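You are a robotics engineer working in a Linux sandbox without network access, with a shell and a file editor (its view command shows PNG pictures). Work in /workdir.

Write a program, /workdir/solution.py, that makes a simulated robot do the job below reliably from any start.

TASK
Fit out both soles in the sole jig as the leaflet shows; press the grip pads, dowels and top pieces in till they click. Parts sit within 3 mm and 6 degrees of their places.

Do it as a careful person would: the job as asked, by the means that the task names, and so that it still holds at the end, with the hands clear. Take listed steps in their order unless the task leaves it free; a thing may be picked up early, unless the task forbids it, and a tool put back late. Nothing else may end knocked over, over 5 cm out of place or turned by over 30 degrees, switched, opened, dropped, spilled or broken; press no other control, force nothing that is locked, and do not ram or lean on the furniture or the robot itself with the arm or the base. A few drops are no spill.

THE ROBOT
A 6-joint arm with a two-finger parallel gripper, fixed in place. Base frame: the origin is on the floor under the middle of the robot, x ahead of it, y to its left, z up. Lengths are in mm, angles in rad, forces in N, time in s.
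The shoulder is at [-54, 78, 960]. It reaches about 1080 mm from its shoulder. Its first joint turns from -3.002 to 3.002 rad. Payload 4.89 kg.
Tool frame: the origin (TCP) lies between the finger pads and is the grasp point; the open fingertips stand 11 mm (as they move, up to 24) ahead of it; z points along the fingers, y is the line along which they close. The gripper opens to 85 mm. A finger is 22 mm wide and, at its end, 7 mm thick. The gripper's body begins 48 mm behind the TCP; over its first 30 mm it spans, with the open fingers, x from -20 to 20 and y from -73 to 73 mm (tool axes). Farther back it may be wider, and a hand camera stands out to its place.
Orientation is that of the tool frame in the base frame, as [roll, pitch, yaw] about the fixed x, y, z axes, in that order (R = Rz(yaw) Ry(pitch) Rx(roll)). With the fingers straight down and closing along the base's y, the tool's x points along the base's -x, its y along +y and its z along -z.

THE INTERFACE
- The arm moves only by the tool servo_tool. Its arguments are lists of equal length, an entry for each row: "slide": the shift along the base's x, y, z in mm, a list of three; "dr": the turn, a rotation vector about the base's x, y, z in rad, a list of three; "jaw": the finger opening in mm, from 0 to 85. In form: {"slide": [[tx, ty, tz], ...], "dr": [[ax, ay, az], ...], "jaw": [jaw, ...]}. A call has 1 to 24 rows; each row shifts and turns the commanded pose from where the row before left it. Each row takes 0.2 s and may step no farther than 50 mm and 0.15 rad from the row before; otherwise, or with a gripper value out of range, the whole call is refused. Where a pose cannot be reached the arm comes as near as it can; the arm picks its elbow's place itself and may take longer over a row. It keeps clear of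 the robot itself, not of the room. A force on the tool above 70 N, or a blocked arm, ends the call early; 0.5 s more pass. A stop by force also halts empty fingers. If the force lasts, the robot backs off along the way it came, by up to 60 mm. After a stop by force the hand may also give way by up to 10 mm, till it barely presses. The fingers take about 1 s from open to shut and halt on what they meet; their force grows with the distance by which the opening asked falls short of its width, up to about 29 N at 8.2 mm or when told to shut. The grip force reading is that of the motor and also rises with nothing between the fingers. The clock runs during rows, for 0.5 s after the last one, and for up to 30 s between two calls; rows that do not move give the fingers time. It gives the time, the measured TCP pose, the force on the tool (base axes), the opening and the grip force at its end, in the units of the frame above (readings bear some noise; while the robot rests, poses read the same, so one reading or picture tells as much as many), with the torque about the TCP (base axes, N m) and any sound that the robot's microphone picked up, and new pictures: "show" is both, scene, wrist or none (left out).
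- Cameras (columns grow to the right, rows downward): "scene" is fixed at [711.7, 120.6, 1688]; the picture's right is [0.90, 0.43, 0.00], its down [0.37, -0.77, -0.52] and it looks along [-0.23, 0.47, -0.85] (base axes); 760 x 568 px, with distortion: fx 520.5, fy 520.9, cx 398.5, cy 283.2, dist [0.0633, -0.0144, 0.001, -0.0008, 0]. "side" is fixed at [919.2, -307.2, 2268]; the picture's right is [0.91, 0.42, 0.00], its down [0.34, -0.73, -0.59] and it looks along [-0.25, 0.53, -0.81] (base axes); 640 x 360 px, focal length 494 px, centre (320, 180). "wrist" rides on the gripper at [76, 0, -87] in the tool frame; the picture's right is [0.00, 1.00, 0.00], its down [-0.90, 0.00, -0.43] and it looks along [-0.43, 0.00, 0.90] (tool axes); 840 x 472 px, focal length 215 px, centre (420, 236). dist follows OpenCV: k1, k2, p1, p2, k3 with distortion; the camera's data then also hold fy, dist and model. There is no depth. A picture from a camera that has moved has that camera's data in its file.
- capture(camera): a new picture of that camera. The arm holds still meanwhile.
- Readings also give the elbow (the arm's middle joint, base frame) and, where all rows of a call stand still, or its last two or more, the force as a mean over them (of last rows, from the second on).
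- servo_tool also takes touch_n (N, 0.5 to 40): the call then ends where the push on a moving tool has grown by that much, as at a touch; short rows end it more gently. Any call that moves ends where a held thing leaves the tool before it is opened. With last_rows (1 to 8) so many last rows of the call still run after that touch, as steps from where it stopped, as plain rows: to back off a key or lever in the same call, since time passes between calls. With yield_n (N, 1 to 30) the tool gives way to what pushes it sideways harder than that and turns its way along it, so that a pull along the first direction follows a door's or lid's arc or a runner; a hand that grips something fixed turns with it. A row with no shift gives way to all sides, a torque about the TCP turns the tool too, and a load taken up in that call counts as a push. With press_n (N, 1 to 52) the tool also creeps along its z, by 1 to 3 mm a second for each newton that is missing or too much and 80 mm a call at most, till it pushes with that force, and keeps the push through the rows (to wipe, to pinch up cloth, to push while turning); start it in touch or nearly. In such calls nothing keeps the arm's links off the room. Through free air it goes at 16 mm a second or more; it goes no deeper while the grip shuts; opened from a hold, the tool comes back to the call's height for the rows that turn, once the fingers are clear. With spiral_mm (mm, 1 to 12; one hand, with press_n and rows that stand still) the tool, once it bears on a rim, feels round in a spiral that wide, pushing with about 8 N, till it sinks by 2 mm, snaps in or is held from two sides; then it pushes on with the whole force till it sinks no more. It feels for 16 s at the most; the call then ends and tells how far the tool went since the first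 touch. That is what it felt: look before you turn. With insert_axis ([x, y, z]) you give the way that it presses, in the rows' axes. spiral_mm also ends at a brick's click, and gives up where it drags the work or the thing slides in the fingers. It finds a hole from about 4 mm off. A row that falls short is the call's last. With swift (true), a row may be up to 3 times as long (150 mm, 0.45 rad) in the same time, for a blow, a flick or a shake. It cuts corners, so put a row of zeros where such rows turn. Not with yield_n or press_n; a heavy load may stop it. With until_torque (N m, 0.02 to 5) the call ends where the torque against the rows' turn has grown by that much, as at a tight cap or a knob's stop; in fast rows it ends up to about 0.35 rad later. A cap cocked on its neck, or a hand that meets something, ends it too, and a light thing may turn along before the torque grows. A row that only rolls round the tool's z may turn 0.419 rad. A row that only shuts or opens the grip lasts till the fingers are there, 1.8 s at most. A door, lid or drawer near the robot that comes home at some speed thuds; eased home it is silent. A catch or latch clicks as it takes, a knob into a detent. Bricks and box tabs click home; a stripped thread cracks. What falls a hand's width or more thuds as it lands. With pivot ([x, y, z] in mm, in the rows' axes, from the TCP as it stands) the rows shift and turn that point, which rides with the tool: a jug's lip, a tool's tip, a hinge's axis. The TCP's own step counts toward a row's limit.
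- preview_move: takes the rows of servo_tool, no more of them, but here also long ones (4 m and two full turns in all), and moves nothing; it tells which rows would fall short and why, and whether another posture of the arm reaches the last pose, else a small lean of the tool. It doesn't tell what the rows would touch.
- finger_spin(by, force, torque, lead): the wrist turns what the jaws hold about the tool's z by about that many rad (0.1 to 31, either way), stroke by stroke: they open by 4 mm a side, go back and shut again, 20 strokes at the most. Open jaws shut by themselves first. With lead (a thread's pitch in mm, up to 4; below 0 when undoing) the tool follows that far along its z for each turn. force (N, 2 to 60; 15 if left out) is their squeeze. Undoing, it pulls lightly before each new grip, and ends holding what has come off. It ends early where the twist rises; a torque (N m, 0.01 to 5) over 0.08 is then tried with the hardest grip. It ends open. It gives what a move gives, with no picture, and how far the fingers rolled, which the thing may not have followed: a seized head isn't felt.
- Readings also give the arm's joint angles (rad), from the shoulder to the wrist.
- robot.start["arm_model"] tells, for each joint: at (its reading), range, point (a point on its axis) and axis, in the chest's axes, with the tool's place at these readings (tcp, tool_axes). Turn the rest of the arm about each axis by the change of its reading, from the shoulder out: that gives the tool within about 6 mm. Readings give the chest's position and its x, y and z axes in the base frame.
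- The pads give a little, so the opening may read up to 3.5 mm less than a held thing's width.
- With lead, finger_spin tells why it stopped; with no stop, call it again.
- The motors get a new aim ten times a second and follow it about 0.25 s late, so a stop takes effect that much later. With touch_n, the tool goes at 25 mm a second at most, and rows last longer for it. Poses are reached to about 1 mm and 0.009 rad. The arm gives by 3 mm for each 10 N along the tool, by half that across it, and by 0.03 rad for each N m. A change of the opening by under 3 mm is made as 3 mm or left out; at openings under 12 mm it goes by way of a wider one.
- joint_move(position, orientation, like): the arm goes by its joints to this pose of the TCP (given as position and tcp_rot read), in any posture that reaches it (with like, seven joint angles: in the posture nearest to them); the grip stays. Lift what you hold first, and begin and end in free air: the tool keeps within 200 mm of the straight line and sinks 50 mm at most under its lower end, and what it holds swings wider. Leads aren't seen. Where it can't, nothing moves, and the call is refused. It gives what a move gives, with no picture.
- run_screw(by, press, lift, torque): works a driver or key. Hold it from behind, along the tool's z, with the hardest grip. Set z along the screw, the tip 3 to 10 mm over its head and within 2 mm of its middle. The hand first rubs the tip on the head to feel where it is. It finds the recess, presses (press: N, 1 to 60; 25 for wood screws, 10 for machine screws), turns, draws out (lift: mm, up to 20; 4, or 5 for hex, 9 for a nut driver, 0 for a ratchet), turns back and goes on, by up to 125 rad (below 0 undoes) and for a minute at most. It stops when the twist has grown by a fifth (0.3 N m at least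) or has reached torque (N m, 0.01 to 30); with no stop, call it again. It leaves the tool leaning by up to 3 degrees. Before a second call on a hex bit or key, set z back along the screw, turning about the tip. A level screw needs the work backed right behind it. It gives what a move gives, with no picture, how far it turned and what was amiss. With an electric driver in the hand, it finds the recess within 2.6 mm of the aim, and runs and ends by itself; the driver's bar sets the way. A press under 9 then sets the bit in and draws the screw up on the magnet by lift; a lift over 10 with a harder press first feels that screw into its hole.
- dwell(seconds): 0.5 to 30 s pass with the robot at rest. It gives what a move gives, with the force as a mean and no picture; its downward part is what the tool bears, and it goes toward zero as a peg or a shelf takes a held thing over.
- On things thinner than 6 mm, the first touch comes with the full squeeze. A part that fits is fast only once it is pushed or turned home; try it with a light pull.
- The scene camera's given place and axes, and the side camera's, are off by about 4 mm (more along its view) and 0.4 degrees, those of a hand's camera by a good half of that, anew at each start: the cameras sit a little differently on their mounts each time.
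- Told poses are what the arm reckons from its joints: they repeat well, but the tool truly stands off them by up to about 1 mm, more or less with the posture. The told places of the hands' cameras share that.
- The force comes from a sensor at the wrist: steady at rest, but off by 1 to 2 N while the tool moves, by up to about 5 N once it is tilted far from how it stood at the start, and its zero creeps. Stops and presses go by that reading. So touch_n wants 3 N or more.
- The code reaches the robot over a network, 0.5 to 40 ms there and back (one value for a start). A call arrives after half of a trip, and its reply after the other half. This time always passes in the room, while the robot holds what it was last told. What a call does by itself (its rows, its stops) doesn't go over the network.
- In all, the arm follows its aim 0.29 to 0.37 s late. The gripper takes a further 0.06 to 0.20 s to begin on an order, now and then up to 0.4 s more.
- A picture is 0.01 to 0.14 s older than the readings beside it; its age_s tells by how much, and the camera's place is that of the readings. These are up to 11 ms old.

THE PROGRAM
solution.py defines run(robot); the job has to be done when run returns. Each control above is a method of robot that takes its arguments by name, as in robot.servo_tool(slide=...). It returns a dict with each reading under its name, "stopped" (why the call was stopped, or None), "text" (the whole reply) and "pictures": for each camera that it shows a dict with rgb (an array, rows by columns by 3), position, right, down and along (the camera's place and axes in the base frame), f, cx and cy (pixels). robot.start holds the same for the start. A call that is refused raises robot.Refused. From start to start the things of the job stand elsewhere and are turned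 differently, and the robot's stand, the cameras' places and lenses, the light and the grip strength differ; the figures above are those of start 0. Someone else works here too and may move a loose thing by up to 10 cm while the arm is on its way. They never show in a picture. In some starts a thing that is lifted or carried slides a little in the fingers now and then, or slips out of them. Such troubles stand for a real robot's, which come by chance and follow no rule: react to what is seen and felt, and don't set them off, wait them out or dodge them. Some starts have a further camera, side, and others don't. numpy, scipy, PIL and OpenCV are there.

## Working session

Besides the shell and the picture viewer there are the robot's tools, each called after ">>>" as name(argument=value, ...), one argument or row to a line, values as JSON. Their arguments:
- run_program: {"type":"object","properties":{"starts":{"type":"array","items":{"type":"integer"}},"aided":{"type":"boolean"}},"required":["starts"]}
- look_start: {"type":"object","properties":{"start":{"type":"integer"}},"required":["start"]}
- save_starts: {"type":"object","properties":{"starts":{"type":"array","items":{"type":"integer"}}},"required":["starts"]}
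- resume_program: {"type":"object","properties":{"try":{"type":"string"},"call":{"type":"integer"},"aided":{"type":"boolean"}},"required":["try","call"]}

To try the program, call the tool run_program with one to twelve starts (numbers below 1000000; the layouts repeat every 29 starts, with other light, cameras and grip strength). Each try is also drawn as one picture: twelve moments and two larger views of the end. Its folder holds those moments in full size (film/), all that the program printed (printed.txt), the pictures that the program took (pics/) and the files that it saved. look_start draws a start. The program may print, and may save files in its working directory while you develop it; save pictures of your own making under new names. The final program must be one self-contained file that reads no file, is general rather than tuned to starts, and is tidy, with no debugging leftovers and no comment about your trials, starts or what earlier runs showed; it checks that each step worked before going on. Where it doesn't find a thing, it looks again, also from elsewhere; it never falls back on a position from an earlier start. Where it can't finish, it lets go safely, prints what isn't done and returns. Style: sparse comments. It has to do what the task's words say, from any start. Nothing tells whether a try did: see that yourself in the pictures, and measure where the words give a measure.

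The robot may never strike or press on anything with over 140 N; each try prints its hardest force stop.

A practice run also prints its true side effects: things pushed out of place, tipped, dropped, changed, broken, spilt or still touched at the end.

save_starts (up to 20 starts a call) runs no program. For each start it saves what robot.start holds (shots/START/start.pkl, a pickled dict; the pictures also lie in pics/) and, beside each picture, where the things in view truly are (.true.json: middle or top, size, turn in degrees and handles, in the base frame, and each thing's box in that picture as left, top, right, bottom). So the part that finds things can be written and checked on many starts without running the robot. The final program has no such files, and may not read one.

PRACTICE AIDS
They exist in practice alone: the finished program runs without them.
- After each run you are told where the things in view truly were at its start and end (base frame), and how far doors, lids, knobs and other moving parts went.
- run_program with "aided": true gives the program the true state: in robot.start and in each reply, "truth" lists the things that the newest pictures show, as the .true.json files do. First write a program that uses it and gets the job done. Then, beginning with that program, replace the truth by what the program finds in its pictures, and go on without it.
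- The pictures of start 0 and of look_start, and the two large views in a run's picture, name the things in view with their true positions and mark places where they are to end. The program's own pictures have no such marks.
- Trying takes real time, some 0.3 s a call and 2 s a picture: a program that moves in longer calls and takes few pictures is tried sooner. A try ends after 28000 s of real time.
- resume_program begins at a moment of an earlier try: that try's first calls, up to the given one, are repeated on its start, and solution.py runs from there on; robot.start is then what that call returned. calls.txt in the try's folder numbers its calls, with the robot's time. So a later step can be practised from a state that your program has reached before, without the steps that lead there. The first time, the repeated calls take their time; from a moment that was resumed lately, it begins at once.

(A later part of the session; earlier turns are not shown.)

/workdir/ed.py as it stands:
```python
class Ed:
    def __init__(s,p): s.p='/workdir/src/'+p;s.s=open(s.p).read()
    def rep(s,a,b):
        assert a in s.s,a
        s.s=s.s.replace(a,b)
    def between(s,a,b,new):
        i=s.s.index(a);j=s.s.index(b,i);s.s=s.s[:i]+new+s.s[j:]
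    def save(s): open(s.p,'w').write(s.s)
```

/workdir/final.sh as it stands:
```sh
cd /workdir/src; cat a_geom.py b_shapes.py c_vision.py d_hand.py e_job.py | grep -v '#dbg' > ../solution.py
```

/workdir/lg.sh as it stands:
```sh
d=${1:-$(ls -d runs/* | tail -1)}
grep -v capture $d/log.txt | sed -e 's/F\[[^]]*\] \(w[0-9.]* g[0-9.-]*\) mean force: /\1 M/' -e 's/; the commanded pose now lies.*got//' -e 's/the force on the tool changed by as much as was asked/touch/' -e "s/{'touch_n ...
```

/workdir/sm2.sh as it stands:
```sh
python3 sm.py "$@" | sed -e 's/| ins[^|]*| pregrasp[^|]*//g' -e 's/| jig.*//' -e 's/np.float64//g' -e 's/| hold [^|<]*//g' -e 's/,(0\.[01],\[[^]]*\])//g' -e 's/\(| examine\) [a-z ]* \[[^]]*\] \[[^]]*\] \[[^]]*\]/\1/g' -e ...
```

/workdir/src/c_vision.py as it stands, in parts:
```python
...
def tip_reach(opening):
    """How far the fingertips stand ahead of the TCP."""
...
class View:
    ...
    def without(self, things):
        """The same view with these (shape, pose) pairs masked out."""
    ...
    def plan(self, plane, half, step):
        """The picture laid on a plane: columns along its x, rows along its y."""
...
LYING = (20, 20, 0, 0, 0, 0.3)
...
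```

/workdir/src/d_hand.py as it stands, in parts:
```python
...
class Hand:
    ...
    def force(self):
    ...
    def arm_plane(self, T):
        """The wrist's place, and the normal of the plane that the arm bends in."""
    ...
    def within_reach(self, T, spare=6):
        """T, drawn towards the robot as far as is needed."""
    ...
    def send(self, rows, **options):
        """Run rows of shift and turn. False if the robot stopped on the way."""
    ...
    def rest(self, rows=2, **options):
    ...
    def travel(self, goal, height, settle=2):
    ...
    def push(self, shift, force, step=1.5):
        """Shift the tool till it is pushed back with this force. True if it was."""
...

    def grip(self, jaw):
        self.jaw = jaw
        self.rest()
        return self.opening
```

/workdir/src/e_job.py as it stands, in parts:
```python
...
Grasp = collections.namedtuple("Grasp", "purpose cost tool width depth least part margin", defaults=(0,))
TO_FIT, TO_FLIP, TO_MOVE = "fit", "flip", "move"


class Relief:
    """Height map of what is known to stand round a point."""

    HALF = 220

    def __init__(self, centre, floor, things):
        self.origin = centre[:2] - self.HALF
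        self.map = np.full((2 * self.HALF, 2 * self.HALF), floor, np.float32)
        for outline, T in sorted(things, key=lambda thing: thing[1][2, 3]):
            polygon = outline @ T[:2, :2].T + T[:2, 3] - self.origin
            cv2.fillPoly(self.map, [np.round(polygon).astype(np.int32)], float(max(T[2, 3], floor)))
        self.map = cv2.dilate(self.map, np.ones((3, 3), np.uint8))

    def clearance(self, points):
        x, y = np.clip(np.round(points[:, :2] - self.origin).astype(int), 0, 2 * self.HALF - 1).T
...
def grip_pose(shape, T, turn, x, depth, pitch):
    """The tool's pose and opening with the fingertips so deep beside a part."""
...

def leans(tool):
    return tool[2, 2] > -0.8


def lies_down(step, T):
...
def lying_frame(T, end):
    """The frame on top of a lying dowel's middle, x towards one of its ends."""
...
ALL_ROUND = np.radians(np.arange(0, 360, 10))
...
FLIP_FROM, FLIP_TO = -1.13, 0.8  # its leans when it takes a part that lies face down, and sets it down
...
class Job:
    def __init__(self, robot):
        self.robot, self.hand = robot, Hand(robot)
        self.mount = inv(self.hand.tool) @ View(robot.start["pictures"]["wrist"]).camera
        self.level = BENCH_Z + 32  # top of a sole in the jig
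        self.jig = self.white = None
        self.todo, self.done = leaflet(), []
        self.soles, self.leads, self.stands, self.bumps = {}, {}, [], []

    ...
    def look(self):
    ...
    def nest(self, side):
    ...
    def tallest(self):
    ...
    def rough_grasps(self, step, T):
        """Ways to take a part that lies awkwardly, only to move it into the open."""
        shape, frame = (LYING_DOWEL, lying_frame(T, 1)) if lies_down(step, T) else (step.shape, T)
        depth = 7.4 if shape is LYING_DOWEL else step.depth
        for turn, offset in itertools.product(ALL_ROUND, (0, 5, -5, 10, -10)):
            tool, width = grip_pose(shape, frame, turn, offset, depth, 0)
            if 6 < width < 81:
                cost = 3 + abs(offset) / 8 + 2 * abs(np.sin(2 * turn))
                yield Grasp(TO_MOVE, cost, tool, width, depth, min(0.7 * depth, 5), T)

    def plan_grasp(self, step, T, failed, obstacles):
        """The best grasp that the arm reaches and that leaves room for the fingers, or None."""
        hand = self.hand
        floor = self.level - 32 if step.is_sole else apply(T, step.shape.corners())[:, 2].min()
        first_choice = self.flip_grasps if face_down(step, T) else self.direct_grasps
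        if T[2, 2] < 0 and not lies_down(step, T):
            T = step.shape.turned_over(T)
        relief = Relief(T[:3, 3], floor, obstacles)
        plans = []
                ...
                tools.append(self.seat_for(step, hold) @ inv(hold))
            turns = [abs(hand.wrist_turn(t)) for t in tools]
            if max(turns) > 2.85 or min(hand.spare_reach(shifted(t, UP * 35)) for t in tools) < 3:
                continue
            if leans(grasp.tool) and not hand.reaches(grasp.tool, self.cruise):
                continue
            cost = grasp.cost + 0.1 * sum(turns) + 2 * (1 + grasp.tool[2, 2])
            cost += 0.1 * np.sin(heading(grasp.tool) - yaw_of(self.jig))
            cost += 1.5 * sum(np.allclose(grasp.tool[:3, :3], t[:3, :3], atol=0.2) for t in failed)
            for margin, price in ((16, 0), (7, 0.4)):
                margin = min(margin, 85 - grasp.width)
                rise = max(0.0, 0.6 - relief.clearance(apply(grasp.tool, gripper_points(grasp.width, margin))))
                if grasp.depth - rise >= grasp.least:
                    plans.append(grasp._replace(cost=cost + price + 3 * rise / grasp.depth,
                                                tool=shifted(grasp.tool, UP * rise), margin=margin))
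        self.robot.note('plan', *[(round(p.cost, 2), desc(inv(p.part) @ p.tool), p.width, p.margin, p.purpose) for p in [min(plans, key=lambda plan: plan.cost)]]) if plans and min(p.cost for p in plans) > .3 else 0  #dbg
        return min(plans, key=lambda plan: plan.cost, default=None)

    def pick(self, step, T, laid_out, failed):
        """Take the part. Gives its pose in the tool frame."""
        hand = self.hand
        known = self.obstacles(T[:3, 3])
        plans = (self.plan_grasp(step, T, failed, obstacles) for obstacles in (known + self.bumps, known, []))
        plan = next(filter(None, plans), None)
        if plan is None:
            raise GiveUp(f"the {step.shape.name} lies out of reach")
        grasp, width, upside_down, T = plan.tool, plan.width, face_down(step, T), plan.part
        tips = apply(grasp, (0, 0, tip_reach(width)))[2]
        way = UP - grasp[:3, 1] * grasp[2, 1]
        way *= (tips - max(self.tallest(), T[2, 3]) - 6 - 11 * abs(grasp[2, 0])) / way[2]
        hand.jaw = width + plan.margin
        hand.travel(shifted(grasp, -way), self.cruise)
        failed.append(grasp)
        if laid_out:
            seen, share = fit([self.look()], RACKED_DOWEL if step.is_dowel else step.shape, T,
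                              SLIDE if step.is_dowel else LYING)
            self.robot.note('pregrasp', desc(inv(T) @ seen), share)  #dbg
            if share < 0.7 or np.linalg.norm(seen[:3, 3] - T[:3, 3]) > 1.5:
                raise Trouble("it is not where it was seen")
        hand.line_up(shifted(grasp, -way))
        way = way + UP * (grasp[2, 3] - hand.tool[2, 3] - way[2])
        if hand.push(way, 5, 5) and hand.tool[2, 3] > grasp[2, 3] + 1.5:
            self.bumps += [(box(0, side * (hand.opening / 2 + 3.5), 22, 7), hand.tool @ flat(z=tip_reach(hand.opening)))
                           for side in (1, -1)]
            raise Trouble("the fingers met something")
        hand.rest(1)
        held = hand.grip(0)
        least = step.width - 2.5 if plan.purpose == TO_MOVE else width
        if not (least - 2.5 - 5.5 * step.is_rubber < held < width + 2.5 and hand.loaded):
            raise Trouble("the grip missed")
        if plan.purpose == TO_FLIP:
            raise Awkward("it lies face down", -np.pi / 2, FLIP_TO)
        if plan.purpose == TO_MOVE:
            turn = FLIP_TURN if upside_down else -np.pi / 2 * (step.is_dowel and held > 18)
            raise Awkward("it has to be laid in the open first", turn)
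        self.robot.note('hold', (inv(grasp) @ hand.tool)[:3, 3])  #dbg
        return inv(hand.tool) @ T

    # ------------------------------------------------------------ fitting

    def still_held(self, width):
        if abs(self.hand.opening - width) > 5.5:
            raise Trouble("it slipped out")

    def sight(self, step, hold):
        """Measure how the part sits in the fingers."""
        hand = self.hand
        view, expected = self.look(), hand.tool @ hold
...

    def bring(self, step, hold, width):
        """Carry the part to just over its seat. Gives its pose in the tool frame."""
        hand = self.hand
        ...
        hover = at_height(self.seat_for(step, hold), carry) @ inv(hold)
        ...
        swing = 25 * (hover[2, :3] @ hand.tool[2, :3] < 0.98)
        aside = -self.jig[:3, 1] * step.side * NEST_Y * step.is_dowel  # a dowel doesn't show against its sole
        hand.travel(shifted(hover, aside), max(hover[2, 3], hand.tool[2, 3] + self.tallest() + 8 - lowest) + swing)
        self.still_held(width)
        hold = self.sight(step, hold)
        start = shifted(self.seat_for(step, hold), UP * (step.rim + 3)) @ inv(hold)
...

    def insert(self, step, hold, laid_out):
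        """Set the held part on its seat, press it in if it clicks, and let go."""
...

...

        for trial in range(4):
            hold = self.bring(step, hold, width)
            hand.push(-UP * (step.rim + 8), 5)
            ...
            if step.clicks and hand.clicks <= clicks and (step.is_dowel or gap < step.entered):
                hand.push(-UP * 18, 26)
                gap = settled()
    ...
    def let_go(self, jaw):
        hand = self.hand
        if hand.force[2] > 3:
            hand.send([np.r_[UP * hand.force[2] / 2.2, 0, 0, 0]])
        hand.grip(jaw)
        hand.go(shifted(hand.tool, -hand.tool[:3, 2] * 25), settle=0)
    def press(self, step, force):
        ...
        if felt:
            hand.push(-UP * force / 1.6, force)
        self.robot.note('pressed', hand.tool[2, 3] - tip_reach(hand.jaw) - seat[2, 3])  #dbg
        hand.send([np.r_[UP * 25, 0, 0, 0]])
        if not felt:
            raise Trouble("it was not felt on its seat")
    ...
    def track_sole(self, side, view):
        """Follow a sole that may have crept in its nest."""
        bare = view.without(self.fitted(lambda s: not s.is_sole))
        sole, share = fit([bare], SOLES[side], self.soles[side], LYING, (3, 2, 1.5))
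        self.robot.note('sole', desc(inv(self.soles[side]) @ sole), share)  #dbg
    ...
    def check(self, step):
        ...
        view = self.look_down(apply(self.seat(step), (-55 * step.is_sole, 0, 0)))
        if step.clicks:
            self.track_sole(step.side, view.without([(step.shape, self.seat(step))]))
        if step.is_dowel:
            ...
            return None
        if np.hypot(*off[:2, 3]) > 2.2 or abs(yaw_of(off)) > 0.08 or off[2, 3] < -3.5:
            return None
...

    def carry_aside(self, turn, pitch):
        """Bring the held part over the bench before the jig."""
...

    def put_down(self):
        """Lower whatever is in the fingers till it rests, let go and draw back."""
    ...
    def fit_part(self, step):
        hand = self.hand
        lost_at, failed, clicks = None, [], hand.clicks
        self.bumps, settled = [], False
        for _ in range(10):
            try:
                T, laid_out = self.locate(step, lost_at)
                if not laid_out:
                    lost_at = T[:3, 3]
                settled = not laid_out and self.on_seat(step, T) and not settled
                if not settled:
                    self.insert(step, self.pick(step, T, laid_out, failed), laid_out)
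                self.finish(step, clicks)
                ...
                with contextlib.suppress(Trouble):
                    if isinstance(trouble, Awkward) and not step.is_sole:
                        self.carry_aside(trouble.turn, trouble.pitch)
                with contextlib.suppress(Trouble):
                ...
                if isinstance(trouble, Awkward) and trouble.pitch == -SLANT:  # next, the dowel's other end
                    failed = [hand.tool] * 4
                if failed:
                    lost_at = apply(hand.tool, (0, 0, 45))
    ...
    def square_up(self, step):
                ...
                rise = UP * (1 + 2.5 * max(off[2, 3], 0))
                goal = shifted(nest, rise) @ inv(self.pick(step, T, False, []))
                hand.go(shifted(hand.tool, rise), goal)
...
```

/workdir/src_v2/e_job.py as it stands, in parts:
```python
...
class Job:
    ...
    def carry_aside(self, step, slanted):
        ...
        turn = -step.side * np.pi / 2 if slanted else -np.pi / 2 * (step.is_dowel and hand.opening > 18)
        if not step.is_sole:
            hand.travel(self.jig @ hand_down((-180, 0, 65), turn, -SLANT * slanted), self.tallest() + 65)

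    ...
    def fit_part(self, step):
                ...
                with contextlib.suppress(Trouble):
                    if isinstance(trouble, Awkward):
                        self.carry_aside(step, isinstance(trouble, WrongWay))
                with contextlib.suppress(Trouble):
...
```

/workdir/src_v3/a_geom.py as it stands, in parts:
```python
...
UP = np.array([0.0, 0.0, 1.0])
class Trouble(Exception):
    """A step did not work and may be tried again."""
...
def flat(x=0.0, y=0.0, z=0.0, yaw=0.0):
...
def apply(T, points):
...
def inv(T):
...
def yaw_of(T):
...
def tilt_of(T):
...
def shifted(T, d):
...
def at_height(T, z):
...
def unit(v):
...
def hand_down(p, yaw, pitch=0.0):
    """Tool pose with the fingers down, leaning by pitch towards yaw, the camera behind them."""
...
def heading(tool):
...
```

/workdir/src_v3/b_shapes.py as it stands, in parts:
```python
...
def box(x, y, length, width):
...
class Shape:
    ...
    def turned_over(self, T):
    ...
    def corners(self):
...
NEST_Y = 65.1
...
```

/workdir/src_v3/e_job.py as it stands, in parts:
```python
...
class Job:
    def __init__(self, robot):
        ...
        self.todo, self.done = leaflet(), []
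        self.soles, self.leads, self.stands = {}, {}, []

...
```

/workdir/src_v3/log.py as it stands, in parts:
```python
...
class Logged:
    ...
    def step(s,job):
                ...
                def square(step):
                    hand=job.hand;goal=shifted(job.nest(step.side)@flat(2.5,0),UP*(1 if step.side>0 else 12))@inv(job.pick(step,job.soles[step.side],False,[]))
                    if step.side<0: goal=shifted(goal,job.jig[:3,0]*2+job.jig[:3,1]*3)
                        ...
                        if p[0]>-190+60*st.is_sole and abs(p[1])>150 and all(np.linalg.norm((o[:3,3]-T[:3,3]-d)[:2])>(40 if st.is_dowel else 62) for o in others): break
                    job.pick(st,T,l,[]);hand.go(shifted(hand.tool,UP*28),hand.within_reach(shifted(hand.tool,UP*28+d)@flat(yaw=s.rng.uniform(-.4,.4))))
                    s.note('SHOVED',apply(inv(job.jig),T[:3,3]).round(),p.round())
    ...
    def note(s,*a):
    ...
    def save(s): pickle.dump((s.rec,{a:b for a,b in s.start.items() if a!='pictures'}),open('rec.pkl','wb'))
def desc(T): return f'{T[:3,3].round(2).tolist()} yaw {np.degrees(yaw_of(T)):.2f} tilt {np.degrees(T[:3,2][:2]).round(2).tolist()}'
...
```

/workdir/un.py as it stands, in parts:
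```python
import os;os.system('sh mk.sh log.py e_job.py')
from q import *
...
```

```bash
cd /workdir; cat > /tmp/e2.py <<'EOF'
import sys; sys.path.insert(0,'/workdir')
from ed import Ed
e=Ed('d_hand.py')
e.rep('''    def grip(self, jaw):''','''    def outward(self):
        return np.cross(self.arm_plane(self.tool)[1], UP)

    def bear_down(self, depth, force):
        """A firm push straight down, aimed inward by as much as the arm bends outward under it."""
        return self.push(-(UP + 0.1 * self.outward()) * depth, force)

    def ease(self):
        """Take the load off the tool without moving it."""
        if self.force[2] > 3:
            self.send([np.r_[(UP + 0.1 * self.outward()) * self.force[2] / 2.2, 0, 0, 0]])

    def grip(self, jaw):''')
e.save()
e=Ed('e_job.py')
e.rep('''TO_FIT, TO_FLIP, TO_MOVE = "fit", "flip", "move"

''','''TO_FIT, TO_FLIP, TO_MOVE = "fit", "flip", "move"


class Attempts:
    """The grasps tried on one part; since it was last gripped, how many missed and what the fingers met."""

    def __init__(self):
        self.grasps, self.misses, self.bumps = [], 0, []

    def like(self, tool):
        return sum(np.allclose(tool[:3, :3], other[:3, :3], atol=0.2) for other in self.grasps)

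    def bumped(self, tool, opening):
        tips = [tool @ flat(0, side * (opening / 2 + 3.5), tip_reach(opening)) for side in (1, -1)]
        self.bumps += [(box(0, 0, 40, 12), at_height(T, min(tip[2, 3] for tip in tips))) for T in tips]

''')
e.rep('''def leans(tool):''','''def upright_pose(shape, T, turn, x, depth):
    """The same with the fingers straight down, however the part leans: so deep beside its lower edge."""
    frame = flat(*T[:3, 3], yaw_of(T) + turn)
    top, foot = np.split(apply(inv(frame) @ T, shape.corners()), 2)
    near = np.argsort(abs(top[:, 0] - x))[:max(4, np.sum(abs(top[:, 0] - x) < 11))]
    across = np.r_[top[near, 1], foot[near, 1]]
    width, edge = round(np.ptp(across)), top[near[[top[near, 1].argmin(), top[near, 1].argmax()]], 2].min()
    tips = frame @ hand_down((x, (across.min() + across.max()) / 2, edge - depth), 0)
    return tips @ flat(z=-tip_reach(min(width, 85))), width


def leans(tool):''')
e.rep("self.soles, self.leads, self.stands, self.bumps = {}, {}, [], []","self.soles, self.leads, self.stands = {}, {}, []")
e.rep("self.jig = self.white = None","self.jig = self.white = self.sole_stand = None")
e.between('''        for turn, offset in itertools.product(ALL_ROUND, (0, 5''','''    def plan_grasp''','''        for turn, offset in itertools.product(ALL_ROUND, (0, 5, -5, 10, -10)):
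            x = offset + step.grips[0][0] * np.cos(turn)
            poses = [grip_pose(shape, frame, turn, x, depth, 0)]
            if tilt_of(frame) > 0.2:
                poses.append(upright_pose(shape, frame, turn, x, depth))
            for tool, width in poses:
                if 6 < width < 81:
                    cost = 3 + abs(offset) / 8 + 2 * abs(np.sin(2 * turn))
                    yield Grasp(TO_MOVE, cost, tool, width, depth, min(0.7 * depth, 4), T)

''')
e.rep("def plan_grasp(self, step, T, failed, obstacles):","def plan_grasp(self, step, T, tried, obstacles):")
e.rep('''            cost += 1.5 * sum(np.allclose(grasp.tool[:3, :3], t[:3, :3], atol=0.2) for t in failed)
''','''            cost += 1.5 * tried.misses * (grasp.purpose == TO_FIT)
''')
e.between("        self.robot.note('plan',","    def pick(",'''        return min(plans, key=lambda plan: plan.cost + 1.5 * tried.like(plan.tool), default=None)

''')
e.rep("def pick(self, step, T, laid_out, failed):","def pick(self, step, T, laid_out, tried):")
e.rep("self.plan_grasp(step, T, failed, obstacles) for obstacles in (known + self.bumps, known, []))","self.plan_grasp(step, T, tried, obstacles) for obstacles in (known + tried.bumps, known, []))")
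e.rep('''        grasp, width, upside_down, T =''','''        self.robot.note('plan', *[(round(p.cost, 2), desc(inv(p.part) @ p.tool), p.width, p.margin, p.purpose) for p in [plan]]) if plan.cost > .3 else 0  #dbg
        grasp, width, upside_down, T =''')
e.rep("        failed.append(grasp)\n","        tried.grasps.append(grasp)\n")
e.between("        if hand.push(way, 5, 5) and","        hand.rest(1)\n        held",'''        tried.misses += 1
        if hand.push(way, 5, 5) and hand.tool[2, 3] > grasp[2, 3] + 1.5:
            tried.bumped(hand.tool, hand.opening)
            raise Trouble("the fingers met something")
''')
e.rep('''            raise Trouble("the grip missed")
''','''            raise Trouble("the grip missed")
        tried.misses, tried.bumps = 0, []
''')
e.rep("def bring(self, step, hold, width):","def bring(self, step, hold, width, look_again):")
e.between("        aside = -self.jig[:3, 1]","        self.still_held(width)\n        hold = self.sight",'''        height = max(hover[2, 3], hand.tool[2, 3] + self.tallest() + 8 - lowest) + swing
        if look_again and not step.is_sole:  # the sole may have been nudged
            over_waist = (apply(self.soles[step.side], (-30, 0, 0)) - (hover @ self.mount)[:3, 3]) * (1, 1, 0)
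            hand.travel(hand.within_reach(shifted(hover, over_waist + UP * 25)), height)
            self.track_sole(step.side, self.look().without([(step.shape, hand.tool @ hold)]))
        aside = -self.jig[:3, 1] * step.side * NEST_Y * step.is_dowel  # a dowel doesn't show against its sole
        hand.travel(shifted(hover, aside), height)
''')
e.rep("hold = self.bring(step, hold, width)","hold = self.bring(step, hold, width, trial > 0 or not laid_out)")
e.rep("hand.push(-UP * 18, 26)","hand.bear_down(18, 26)")
e.rep("hand.push(-UP * force / 1.6, force)","hand.bear_down(force / 1.6, force)")
e.rep('''        if hand.force[2] > 3:
            hand.send([np.r_[UP * hand.force[2] / 2.2, 0, 0, 0]])
''','''        hand.ease()
''')
e.rep('''        hand.send([np.r_[UP * 25, 0, 0, 0]])
''','''        hand.ease()
        hand.send([np.r_[UP * 20, 0, 0, 0]])
''')
e.rep("self.soles[side], LYING, (3, 2, 1.5))","self.soles[side], LYING, (5, 4, 3, 2, 1.5))")
e.rep('''        if step.clicks:
            self.track_sole(''','''        if not step.is_sole:
            self.track_sole(''')
e.rep("np.hypot(*off[:2, 3]) > 2.2 or","np.hypot(*off[:2, 3]) > 2.6 or")
e.between("    def carry_aside(","    def put_down(",'''    def carry_aside(self, step, turn, pitch):
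        """Bring the held part over the bench before the jig; a sole, over its stand."""
        if step.is_sole:
            stand = self.nest(step.side) if self.sole_stand is None else self.sole_stand
            reverse = np.cos(heading(self.hand.tool) - yaw_of(stand)) < 0
            goal = self.hand.within_reach(stand @ hand_down((-25, 0, 65), np.pi * reverse))
        else:
            y = -35 * (pitch == FLIP_TO)  # a part that is tipped over falls towards the hand
            goal = self.jig @ hand_down((-184, y, 65), turn, pitch)
        self.hand.travel(goal, self.tallest() + 65)

''')
e.rep('''        lost_at, failed, clicks = None, [], hand.clicks
        self.bumps, settled = [], False
''','''        lost_at, settled, tried, clicks = None, False, Attempts(), hand.clicks
''')
e.rep('''                    lost_at = T[:3, 3]
                settled''','''                    lost_at = T[:3, 3]
                elif step.is_sole and self.sole_stand is None:
                    self.sole_stand = T
                settled''')
e.rep("self.pick(step, T, laid_out, failed), laid_out)","self.pick(step, T, laid_out, tried), laid_out)")
e.rep('''                    if isinstance(trouble, Awkward) and not step.is_sole:
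                        self.carry_aside(trouble.turn, trouble.pitch)''','''                    if isinstance(trouble, Awkward):
                        self.carry_aside(step, trouble.turn, trouble.pitch)''')
e.rep('''                    failed = [hand.tool] * 4
                if failed:''','''                    tried.grasps = [hand.tool] * 4
                if tried.grasps:''')
e.rep("self.pick(step, T, False, []))","self.pick(step, T, False, Attempts()))")
e.save()
e=Ed('log.py')
e.rep("False,[]))","False,Attempts()))");e.rep("job.pick(st,T,l,[])","job.pick(st,T,l,Attempts())")
e.save()
EOF
python3 /tmp/e2.py; sed -n 27,30p runs/035_start57/calls.txt; sed -n 22,27p runs/035_start57/calls.txt;  python3 res.py runs/035_start57 0 1 "job.sole_stand=flat(197,801,772,np.radians(45));job.robot.step(job);loc=job.loc if 0 else job.locate;job.locate=lambda st,l:loc(st,np.array([294,767,765.]) if l is None else l)"; python3 -c "import solution"
```

```text
27 44.6 s servo_tool
28 46.3 s servo_tool
29 46.3 s capture
30 48.5 s servo_tool
22 37.9 s servo_tool
23 38.8 s servo_tool
24 40.5 s servo_tool
25 42.2 s servo_tool
26 43.7 s servo_tool
27 44.6 s servo_tool
```

>>> resume_program(
  try="035_start57",
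  call=28,
  aided=true,
)

```text
start 57: the program ran to its end; ended at 328 s after 432 calls; force stops 0; side effects: none; picture: runs/038_start57/film.png
truly, at the start (base frame, mm): left sole middle [197.0, 801.0, 767.0], turned 45.0 degrees; dark heel lift middle [595.0, 458.0, 763.0], turned 46.0 degrees; pale heel lift middle [472.0, 462.0, 763.0], turned 46.0 degrees; tan heel lift middle [652.0, 517.0, 763.0], turned 46.0 degrees; right sole middle [114.0, 885.0, 767.0], turned 45.0 degrees; dark heel lift middle [585.0, 581.0, 763.0], turned 46.0 degrees; pale heel lift middle [662.0, 394.0, 763.0], turned 46.0 degrees; tan heel lift middle [539.0, 398.0, 763.0], turned 46.0 degrees; heel dowel middle [691.0, 453.0, 763.0], turned -44.0 degrees; heel dowel middle [718.0, 481.0, 763.0], turned -44.0 degrees; rubber top piece middle [605.0, 335.0, 764.0], turned 46.0 degrees; grip pad middle [666.0, 619.0, 760.0], turned -44.0 degrees; heel dowel middle [719.0, 427.0, 763.0], turned -44.0 degrees; heel dowel middle [745.0, 455.0, 763.0], turned -44.0 degrees; rubber top piece middle [528.0, 521.0, 764.0], turned 46.0 degrees; grip pad middle [753.0, 537.0, 760.0], turned -44.0 degrees
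truly, at the end (base frame, mm): left sole middle [294.0, 765.0, 762.0], turned 44.0 degrees; dark heel lift middle [595.0, 458.0, 763.0], turned 46.0 degrees; pale heel lift middle [472.0, 462.0, 763.0], turned 46.0 degrees; tan heel lift middle [652.0, 517.0, 763.0], turned 46.0 degrees; right sole middle [113.0, 886.0, 767.0], turned 45.0 degrees; dark heel lift middle [585.0, 581.0, 763.0], turned 46.0 degrees; pale heel lift middle [662.0, 394.0, 763.0], turned 46.0 degrees; tan heel lift middle [539.0, 398.0, 763.0], turned 46.0 degrees; heel dowel middle [691.0, 453.0, 763.0], turned -44.0 degrees; heel dowel middle [718.0, 481.0, 763.0], turned -44.0 degrees; rubber top piece middle [605.0, 335.0, 764.0], turned 46.0 degrees; grip pad middle [666.0, 619.0, 760.0], turned -44.0 degrees; heel dowel middle [719.0, 427.0, 763.0], turned -44.0 degrees; heel dowel middle [745.0, 455.0, 763.0], turned -44.0 degrees; rubber top piece middle [528.0, 521.0, 764.0], turned 46.0 degrees; grip pad middle [753.0, 537.0, 760.0], turned -44.0 degrees
left sole: the fingers met something; trying again
left sole: the fingers met something; trying again
left sole: the fingers met something; trying again
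left sole: the fingers met something; trying again
left sole: the fingers met something; trying again
left sole: the fingers met something; trying again
left sole: the grip missed; trying again
left sole: the fingers met something; trying again
left sole: the grip missed; trying again
left sole: the fingers met something; trying again
gave up the left sole would not go in
```

```bash
cd /workdir; sh lg.sh runs/038_start57 | grep -E "examine|plan|T5|j0.0 " | sed -e 's/np.float64//' -e 's/# examine.*\] \(\[[^]]*\] yaw\)/ex \1/' | cut -c1-190
```

```text
   ex [293.75, 768.06, 767.84] yaw 39.95 tilt [-20.77, 20.53] 0.98 in jig [-31.27 131.62   5.64] TRUE [-32.0, 131.0, 1.0] tilt 30
   # plan ((1.65), '[-25.74, -2.87, 10.59] yaw -180.00 tilt [-11.38, -0.0]', 53, 16, 'fit')
27 t65.4 6r [8.9, -11.3, -25.2] j69.0 T5} -> [271.0, 755.4, 781.1] F[0.3, 0.1, 2.3] w69.3 g0.1 stopped in row 6: touch
   ex [293.71, 768.25, 768.1] yaw 39.98 tilt [-20.83, 20.65] 0.98 in jig [-31.16 131.78   5.9 ] TRUE [-32.0, 131.0, 1.0] tilt 30
   # plan ((5.81), '[-24.9, -3.38, 0.92] yaw -178.40 tilt [-3.14, 29.16]', 51, 16, 'move')
56 t87.1 7r [0.0, 0.0, -34.2] j67.0 T5} -> [276.3, 750.1, 772.5] F[0.7, 0.0, 1.0] w67.2 g0.6 stopped in row 7: touch
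   ex [293.92, 768.36, 768.23] yaw 39.99 tilt [-20.85, 20.75] 0.97 in jig [-30.94 131.71   6.03] TRUE [-32.0, 131.0, 1.0] tilt 30
   # plan ((4.72), '[-31.63, -3.34, 10.55] yaw 180.00 tilt [5.72, 0.0]', 53, 16, 'fit')
100 t109.8 6r [8.9, -11.3, -24.3] j69.0 T5} -> [266.2, 751.5, 781.5] F[0.8, 0.3, 1.1] w69.3 g0.1 stopped in row 6: touch
   ex [293.7, 768.31, 768.41] yaw 39.96 tilt [-20.83, 20.68] 0.97 in jig [-31.13 131.82   6.21] TRUE [-32.0, 131.0, 1.0] tilt 30
   # plan ((4.75), '[-29.65, -3.22, 9.37] yaw -0.00 tilt [-0.0, 0.0]', 53, 16, 'move')
148 t141.4 6r [8.9, -11.4, -24.6] j69.0 T5} -> [267.9, 751.9, 780.5] F[0.5, 0.4, 1.7] w69.3 g0.1 stopped in row 6: touch
   ex [293.69, 768.3, 768.25] yaw 39.98 tilt [-20.82, 20.7] 0.98 in jig [-31.14 131.82   6.05] TRUE [-32.0, 131.0, 1.0] tilt 30
   # plan ((6.0), '[-24.92, -3.19, 0.6] yaw 1.57 tilt [-3.08, 29.2]', 51, 16, 'move')
194 t175.9 7r [0.0, 0.0, -34.4] j67.0 T5} -> [276.3, 750.2, 772.7] F[0.3, 0.2, 1.1] w67.2 g0.5 stopped in row 7: touch
   ex [293.89, 768.22, 767.62] yaw 39.98 tilt [-20.71, 20.33] 0.98 in jig [-31.06 131.63   5.42] TRUE [-32.0, 131.0, 1.0] tilt 30
   # plan ((4.86), '[-29.6, -3.52, 9.97] yaw -0.00 tilt [-0.0, 0.0]', 53, 16, 'move')
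241 t208.2 6r [8.9, -11.3, -24.2] j69.0 T5} -> [268.1, 752.5, 780.7] F[0.8, 1.0, 1.6] w69.3 g0.5 stopped in row 6: touch
   ex [293.63, 768.31, 767.71] yaw 40.01 tilt [-20.84, 20.44] 0.97 in jig [-31.18 131.88   5.51] TRUE [-32.0, 131.0, 1.0] tilt 30
   # plan ((6.48), '[-29.29, -4.66, 9.08] yaw 160.00 tilt [0.0, -0.0]', 67, 16, 'move')
286 t233.9 6r [3.3, -11.7, -23.6] j83.0 T5} -> [269.8, 750.9, 778.4] F[0.5, 2.0, 4.2] w85.5 g0.8 
288 t236.7 2r [0.0, 0.0, 0.0] j0.0  -> [268.9, 751.9, 789.0] w44.4 g31.0 M[-1.41, -0.24, 15.65]
289 t237.7 11r [0.0, 0.0, -36.8] j0.0 T4} -> [269.0, 752.0, 790.2] F[-0.9, 2.5, 4.9] w34.8 g0.1 stopped in row 3: touch
290 t238.6 1r [0.1, 0.2, 2.2] j0.0  -> [270.2, 749.9, 790.9] F[-0.4, 1.2, 1.0] w0.0 g24.1 
   ex [294.73, 767.17, 767.28] yaw 43.46 tilt [-21.51, 18.67] 0.99 in jig [-31.21 130.29   5.08] TRUE [-32.0, 129.0, -0.0] tilt 30
   # plan ((6.49), '[-29.36, -5.2, 9.23] yaw -160.00 tilt [0.0, 0.0]', 67, 16, 'move')
334 t262.8 6r [11.3, -5.3, -22.8] j83.0 T5} -> [272.0, 747.5, 779.3] F[1.2, 0.6, 0.8] w85.2 g0.0 stopped in row 6: touch
   ex [294.73, 767.2, 767.5] yaw 43.46 tilt [-21.58, 18.75] 0.99 in jig [-31.18 130.32   5.3 ] TRUE [-32.0, 129.0, -0.0] tilt 30
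   # plan ((6.65), '[-29.32, -4.47, 8.99] yaw -20.00 tilt [-0.0, 0.0]', 67, 16, 'move')
380 t292.0 6r [4.0, -11.4, -23.7] j83.0 T5} -> [272.5, 748.1, 778.4] F[-0.5, 1.9, 3.8] w85.5 g0.0 
382 t295.4 2r [0.0, 0.0, 0.0] j0.0  -> [271.6, 748.5, 788.4] w45.6 g28.8 M[-2.42, -1.23, 16.09]
383 t296.4 11r [0.0, 0.0, -36.2] j0.0 T4} -> [271.2, 749.3, 791.6] F[-1.1, 1.0, 9.4] w39.9 g13.5 stopped in row 3: touch
384 t297.3 1r [0.1, 0.4, 4.3] j0.0  -> [272.5, 747.9, 792.6] F[-0.5, 2.3, 1.9] w2.7 g1.6 stopped in row 1: the held thing left the tool; the commanded pose is now the measured one
   ex [293.39, 766.13, 767.51] yaw 43.42 tilt [-21.6, 18.84] 0.96 in jig [-32.89 130.5    5.31] TRUE [-33.0, 129.0, -0.0] tilt 30
   # plan ((5.49), '[-29.54, -3.82, 9.66] yaw 170.00 tilt [0.0, -0.0]', 58, 16, 'move')
429 t325.9 6r [6.9, -11.8, -24.7] j74.0 T5} -> [269.2, 747.6, 780.5] F[0.3, 0.7, 1.5] w74.4 g0.3 stopped in row 6: touch
```

```bash
cd /workdir; cat > /tmp/e3.py <<'EOF'
import sys; sys.path.insert(0,'/workdir')
from ed import Ed
e=Ed('e_job.py')
e.rep('''    # ------------------------------------------------------------ fitting
''','''    def dislodge(self, step, T):
        """Draw a wedged part up its slope with the fingertips."""
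        hand = self.hand
        T = lying_frame(T, 1) if lies_down(step, T) else step.shape.turned_over(T) if T[2, 2] < 0 else T
        uphill = -unit(T[:3, 2] * (1, 1, 0) + 0.05 * hand.outward())
        hand.jaw = 0
        hand.travel(hand_down(T[:3, 3] + UP * (tip_reach(0) + 18), yaw_of(self.jig)), self.cruise)
        if hand.push(-UP * 24, 4):
            hand.send([np.r_[3 * uphill, 0, 0, 0]] * (14 if step.is_sole else 8), press_n=6)

    # ------------------------------------------------------------ fitting
''')
e.rep('''                if not settled:
''','''                if tried.misses > 1 and not settled:
                    tried.misses, tried.bumps = 0, []
                    self.dislodge(step, T)
                    raise Trouble("it lay wedged")
                if not settled:
''')
e.rep("for _ in range(10):\n            try","for _ in range(14):\n            try")
e.save()
EOF
python3 /tmp/e3.py;  python3 res.py runs/035_start57 0 1 "job.sole_stand=flat(197,801,772,np.radians(45));job.robot.step(job);loc=job.loc if 0 else job.locate;job.locate=lambda st,l:loc(st,np.array([294,767,765.]) if l is None else l)"; python3 -c "import solution"
```

```text
(no output)
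```

>>> resume_program(
  try="035_start57",
  call=28,
  aided=true,
)

```text
start 57: the program ran to its end; ended at 140 s after 104 calls; force stops 0; side effects: none; picture: runs/039_start57/film.png
truly, at the start (base frame, mm): left sole middle [197.0, 801.0, 767.0], turned 45.0 degrees; dark heel lift middle [595.0, 458.0, 763.0], turned 46.0 degrees; pale heel lift middle [472.0, 462.0, 763.0], turned 46.0 degrees; tan heel lift middle [652.0, 517.0, 763.0], turned 46.0 degrees; right sole middle [114.0, 885.0, 767.0], turned 45.0 degrees; dark heel lift middle [585.0, 581.0, 763.0], turned 46.0 degrees; pale heel lift middle [662.0, 394.0, 763.0], turned 46.0 degrees; tan heel lift middle [539.0, 398.0, 763.0], turned 46.0 degrees; heel dowel middle [691.0, 453.0, 763.0], turned -44.0 degrees; heel dowel middle [718.0, 481.0, 763.0], turned -44.0 degrees; rubber top piece middle [605.0, 335.0, 764.0], turned 46.0 degrees; grip pad middle [666.0, 619.0, 760.0], turned -44.0 degrees; heel dowel middle [719.0, 427.0, 763.0], turned -44.0 degrees; heel dowel middle [745.0, 455.0, 763.0], turned -44.0 degrees; rubber top piece middle [528.0, 521.0, 764.0], turned 46.0 degrees; grip pad middle [753.0, 537.0, 760.0], turned -44.0 degrees
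truly, at the end (base frame, mm): left sole middle [361.0, 744.0, 767.0], turned 45.0 degrees; dark heel lift middle [595.0, 458.0, 763.0], turned 46.0 degrees; pale heel lift middle [472.0, 462.0, 763.0], turned 46.0 degrees; tan heel lift middle [652.0, 517.0, 763.0], turned 46.0 degrees; right sole middle [114.0, 885.0, 767.0], turned 45.0 degrees; dark heel lift middle [585.0, 581.0, 763.0], turned 46.0 degrees; pale heel lift middle [662.0, 394.0, 763.0], turned 46.0 degrees; tan heel lift middle [539.0, 398.0, 763.0], turned 46.0 degrees; heel dowel middle [691.0, 453.0, 763.0], turned -44.0 degrees; heel dowel middle [718.0, 481.0, 763.0], turned -44.0 degrees; rubber top piece middle [605.0, 335.0, 764.0], turned 46.0 degrees; grip pad middle [666.0, 619.0, 760.0], turned -44.0 degrees; heel dowel middle [719.0, 427.0, 763.0], turned -44.0 degrees; heel dowel middle [745.0, 455.0, 763.0], turned -44.0 degrees; rubber top piece middle [528.0, 521.0, 764.0], turned 46.0 degrees; grip pad middle [753.0, 537.0, 760.0], turned -44.0 degrees
left sole: the fingers met something; trying again
left sole: it has to be laid in the open first; trying again
```

```bash
cd /workdir; sh lg.sh runs/039_start57 | grep -E "examine|plan|press_n|T4|check" | sed -e 's/np.float64//' -e 's/# examine.*\] \(\[[^]]*\] yaw\)/ex \1/' | cut -c1-190
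```

```text
   # check -0.09 [3.96, -0.15, -1.5] yaw -1.48 tilt [0.0, 0.0] 0.13
   ex [293.75, 768.18, 768.0] yaw 40.00 tilt [-20.66, 20.47] 0.98 in jig [-31.18 131.7    5.8 ] TRUE [-32.0, 131.0, 1.0] tilt 30
   # plan ((1.6), '[-25.76, -2.73, 10.38] yaw -180.00 tilt [-11.38, 0.0]', 53, 16, 'fit')
   # check -0.1 [0.56, -0.17, 0.89] yaw 0.97 tilt [0.0, 0.0] 0.1
   ex [293.73, 768.13, 768.13] yaw 39.99 tilt [-20.83, 20.53] 0.98 in jig [-31.23 131.68   5.93] TRUE [-32.0, 131.0, 1.0] tilt 30
   # plan ((5.82), '[-24.89, -3.41, 1.0] yaw -178.37 tilt [-3.21, 29.07]', 51, 16, 'move')
   # check -0.09 [-2.38, 0.69, 6.51] yaw 0.25 tilt [0.0, 0.0] 0.16
   ex [293.53, 764.36, 768.1] yaw 42.88 tilt [-21.92, 19.61] 0.99 in jig [-34.04 129.15   5.9 ] TRUE [-35.0, 128.0, 1.0] tilt 30
   # plan ((1.76), '[-31.61, -3.44, 10.71] yaw 180.00 tilt [5.72, 0.0]', 53, 16, 'fit')
   # check 0.86 [0.22, 0.37, 0.01] yaw 0.17 tilt [0.0, 0.0] 0.99
```

```bash
cd /workdir; sh lg.sh runs/039_start57 | grep -v preview | awk '/move.\)/{p=1} p' | sed -n 2,11p | cut -c1-200; python3 res.py runs/035_start57 0 1 "job.sole_stand=flat(197,801,772,np.radians(45));job.robot.step(job);loc=job.loc if 0 else job.locate;job.locate=lambda st,l:loc(st,np.array([294,767,765.]) if l is None else l)"; sed -i 's/self.grasps, self.misses, self.bumps = \[\], 0, \[\]/self.grasps, self.misses, self.bumps = [], 2, []/' solution.py; python3 -c "import solution"
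```

```text
56 t89.0 7r [-53.6, 13.5, -121.8] j67.0  -> [276.3, 750.0, 802.8] w67.2 g0.0 M[0.51, 0.69, -0.36]
57 t91.1 7r [0.0, 0.0, -33.5] j67.0 T5} -> [275.9, 750.7, 770.6] F[-1.4, 1.6, 3.6] w67.2 g0.1 
58 t92.0 1r [0.0, 0.0, 0.0] j67.0  -> [275.8, 750.8, 770.2] w66.9 g0.0 M[-0.86, 1.46, 2.57]
59 t94.1 2r [0.0, 0.0, 0.0] j0.0  -> [276.1, 750.1, 769.0] w53.1 g31.5 M[0.27, 0.12, 0.17]
   # TROUBLE it has to be laid in the open first
60 t95.5 8r [-96.8, 33.2, 68.0] j0.0  -> [244.2, 761.3, 842.5] F[0.5, -0.2, -0.6] w4.5 g1.0 stopped in row 4: the held thing left the tool; the commanded pose is now the measured one
61 t96.8 2r [0.0, 0.0, 0.0] j12.5  -> [244.3, 761.4, 842.4] w12.9 g0.0 M[0.57, -0.29, -0.56]
62 t97.6 1r [-0.0, 0.0, 25.0] j12.5  -> [244.3, 761.3, 867.3] F[0.1, 0.1, -0.3] w12.9 g0.1 
63 t99.5 6r [133.3, -1.7, -17.1] j12.5  -> [376.9, 759.2, 850.2] w12.9 g0.0 M[0.28, 0.22, 0.04]
   # check -0.09 [-2.38, 0.69, 6.51] yaw 0.25 tilt [0.0, 0.0] 0.16
```

>>> resume_program(
  try="035_start57",
  call=28,
  aided=true,
)

```text
start 57: the program ran to its end; ended at 109 s after 41 calls; force stops 0; side effects: none; picture: runs/040_start57/film.png
truly, at the start (base frame, mm): left sole middle [197.0, 801.0, 767.0], turned 45.0 degrees; dark heel lift middle [595.0, 458.0, 763.0], turned 46.0 degrees; pale heel lift middle [472.0, 462.0, 763.0], turned 46.0 degrees; tan heel lift middle [652.0, 517.0, 763.0], turned 46.0 degrees; right sole middle [114.0, 885.0, 767.0], turned 45.0 degrees; dark heel lift middle [585.0, 581.0, 763.0], turned 46.0 degrees; pale heel lift middle [662.0, 394.0, 763.0], turned 46.0 degrees; tan heel lift middle [539.0, 398.0, 763.0], turned 46.0 degrees; heel dowel middle [691.0, 453.0, 763.0], turned -44.0 degrees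; heel dowel middle [718.0, 481.0, 763.0], turned -44.0 degrees; rubber top piece middle [605.0, 335.0, 764.0], turned 46.0 degrees; grip pad middle [666.0, 619.0, 760.0], turned -44.0 degrees; heel dowel middle [719.0, 427.0, 763.0], turned -44.0 degrees; heel dowel middle [745.0, 455.0, 763.0], turned -44.0 degrees; rubber top piece middle [528.0, 521.0, 764.0], turned 46.0 degrees; grip pad middle [753.0, 537.0, 760.0], turned -44.0 degrees
truly, at the end (base frame, mm): left sole middle [361.0, 744.0, 767.0], turned 45.0 degrees; dark heel lift middle [595.0, 458.0, 763.0], turned 46.0 degrees; pale heel lift middle [472.0, 462.0, 763.0], turned 46.0 degrees; tan heel lift middle [652.0, 517.0, 763.0], turned 46.0 degrees; right sole middle [114.0, 885.0, 767.0], turned 45.0 degrees; dark heel lift middle [585.0, 581.0, 763.0], turned 46.0 degrees; pale heel lift middle [662.0, 394.0, 763.0], turned 46.0 degrees; tan heel lift middle [539.0, 398.0, 763.0], turned 46.0 degrees; heel dowel middle [691.0, 453.0, 763.0], turned -44.0 degrees; heel dowel middle [718.0, 481.0, 763.0], turned -44.0 degrees; rubber top piece middle [605.0, 335.0, 764.0], turned 46.0 degrees; grip pad middle [666.0, 619.0, 760.0], turned -44.0 degrees; heel dowel middle [719.0, 427.0, 763.0], turned -44.0 degrees; heel dowel middle [745.0, 455.0, 763.0], turned -44.0 degrees; rubber top piece middle [528.0, 521.0, 764.0], turned 46.0 degrees; grip pad middle [753.0, 537.0, 760.0], turned -44.0 degrees
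left sole: it lay wedged; trying again
```

```bash
cd /workdir; sh lg.sh runs/040_start57 | grep -E "examine|plan|press_n|T4|check|TROUB" | sed -e 's/np.float64//' -e 's/# examine.*\] \(\[[^]]*\] yaw\)/ex \1/' | cut -c1-220
```

```text
   # check -0.09 [3.96, -0.15, -1.5] yaw -1.48 tilt [0.0, 0.0] 0.13
   ex [293.88, 768.22, 768.16] yaw 40.01 tilt [-20.6, 20.62] 0.98 in jig [-31.06 131.63   5.96] TRUE [-32.0, 131.0, 1.0] tilt 30
12 t67.2 17r [0.0, 0.0, -24.0] j0.0 T4} -> [293.5, 769.1, 793.5] F[0.0, 0.5, 0.8] w0.0 g25.5 stopped in row 15: touch
13 t70.7 14r [26.8, -32.3, 0.0] j0.0 {'press_n': 6} -> [320.6, 736.8, 803.8] F[-0.2, 0.8, 4.1] w0.0 g25.0 
   # TROUBLE it lay wedged
   # check 0.08 [-0.11, 1.06, -2.7] yaw -1.14 tilt [0.0, 0.0] 0.12
   ex [318.59, 738.2, 779.9] yaw 41.18 tilt [7.51, -6.6] 0.99 in jig [-34.75  92.93  17.7 ] TRUE [-35.0, 95.0, 13.0] tilt 10
   # plan ((0.85), '[-30.1, 0.75, 7.89] yaw -180.00 tilt [0.0, 0.0]', 53, 16, 'fit')
   # check 0.86 [0.24, 0.35, -0.3] yaw 0.24 tilt [0.0, 0.0] 0.99
```

```bash
cd /workdir; cat > /tmp/e4.py <<'EOF'
import sys; sys.path.insert(0,'/workdir')
from ed import Ed
e=Ed('e_job.py')
e.between("def upright_pose(","def leans(","")
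e.between("            x = offset + step.grips","    def plan_grasp",'''            tool, width = grip_pose(shape, frame, turn, offset + step.grips[0][0] * np.cos(turn), depth, 0)
            if 6 < width < 81:
                cost = 3 + abs(offset) / 8 + 2 * abs(np.sin(2 * turn))
                yield Grasp(TO_MOVE, cost, tool, width, depth, min(0.7 * depth, 5), T)

''')
e.rep("            self.track_sole(step.side, self.look().without(","            self.robot.note('again', step.shape.name)  #dbg\n            self.track_sole(step.side, self.look().without(")
e.save()
EOF
python3 /tmp/e4.py; sh mk.sh log.py e_job.py; sed -i 's/trial > 0 or not laid_out)/True)/' solution.py; python3 -c "import solution"
```

```text
(no output)
```

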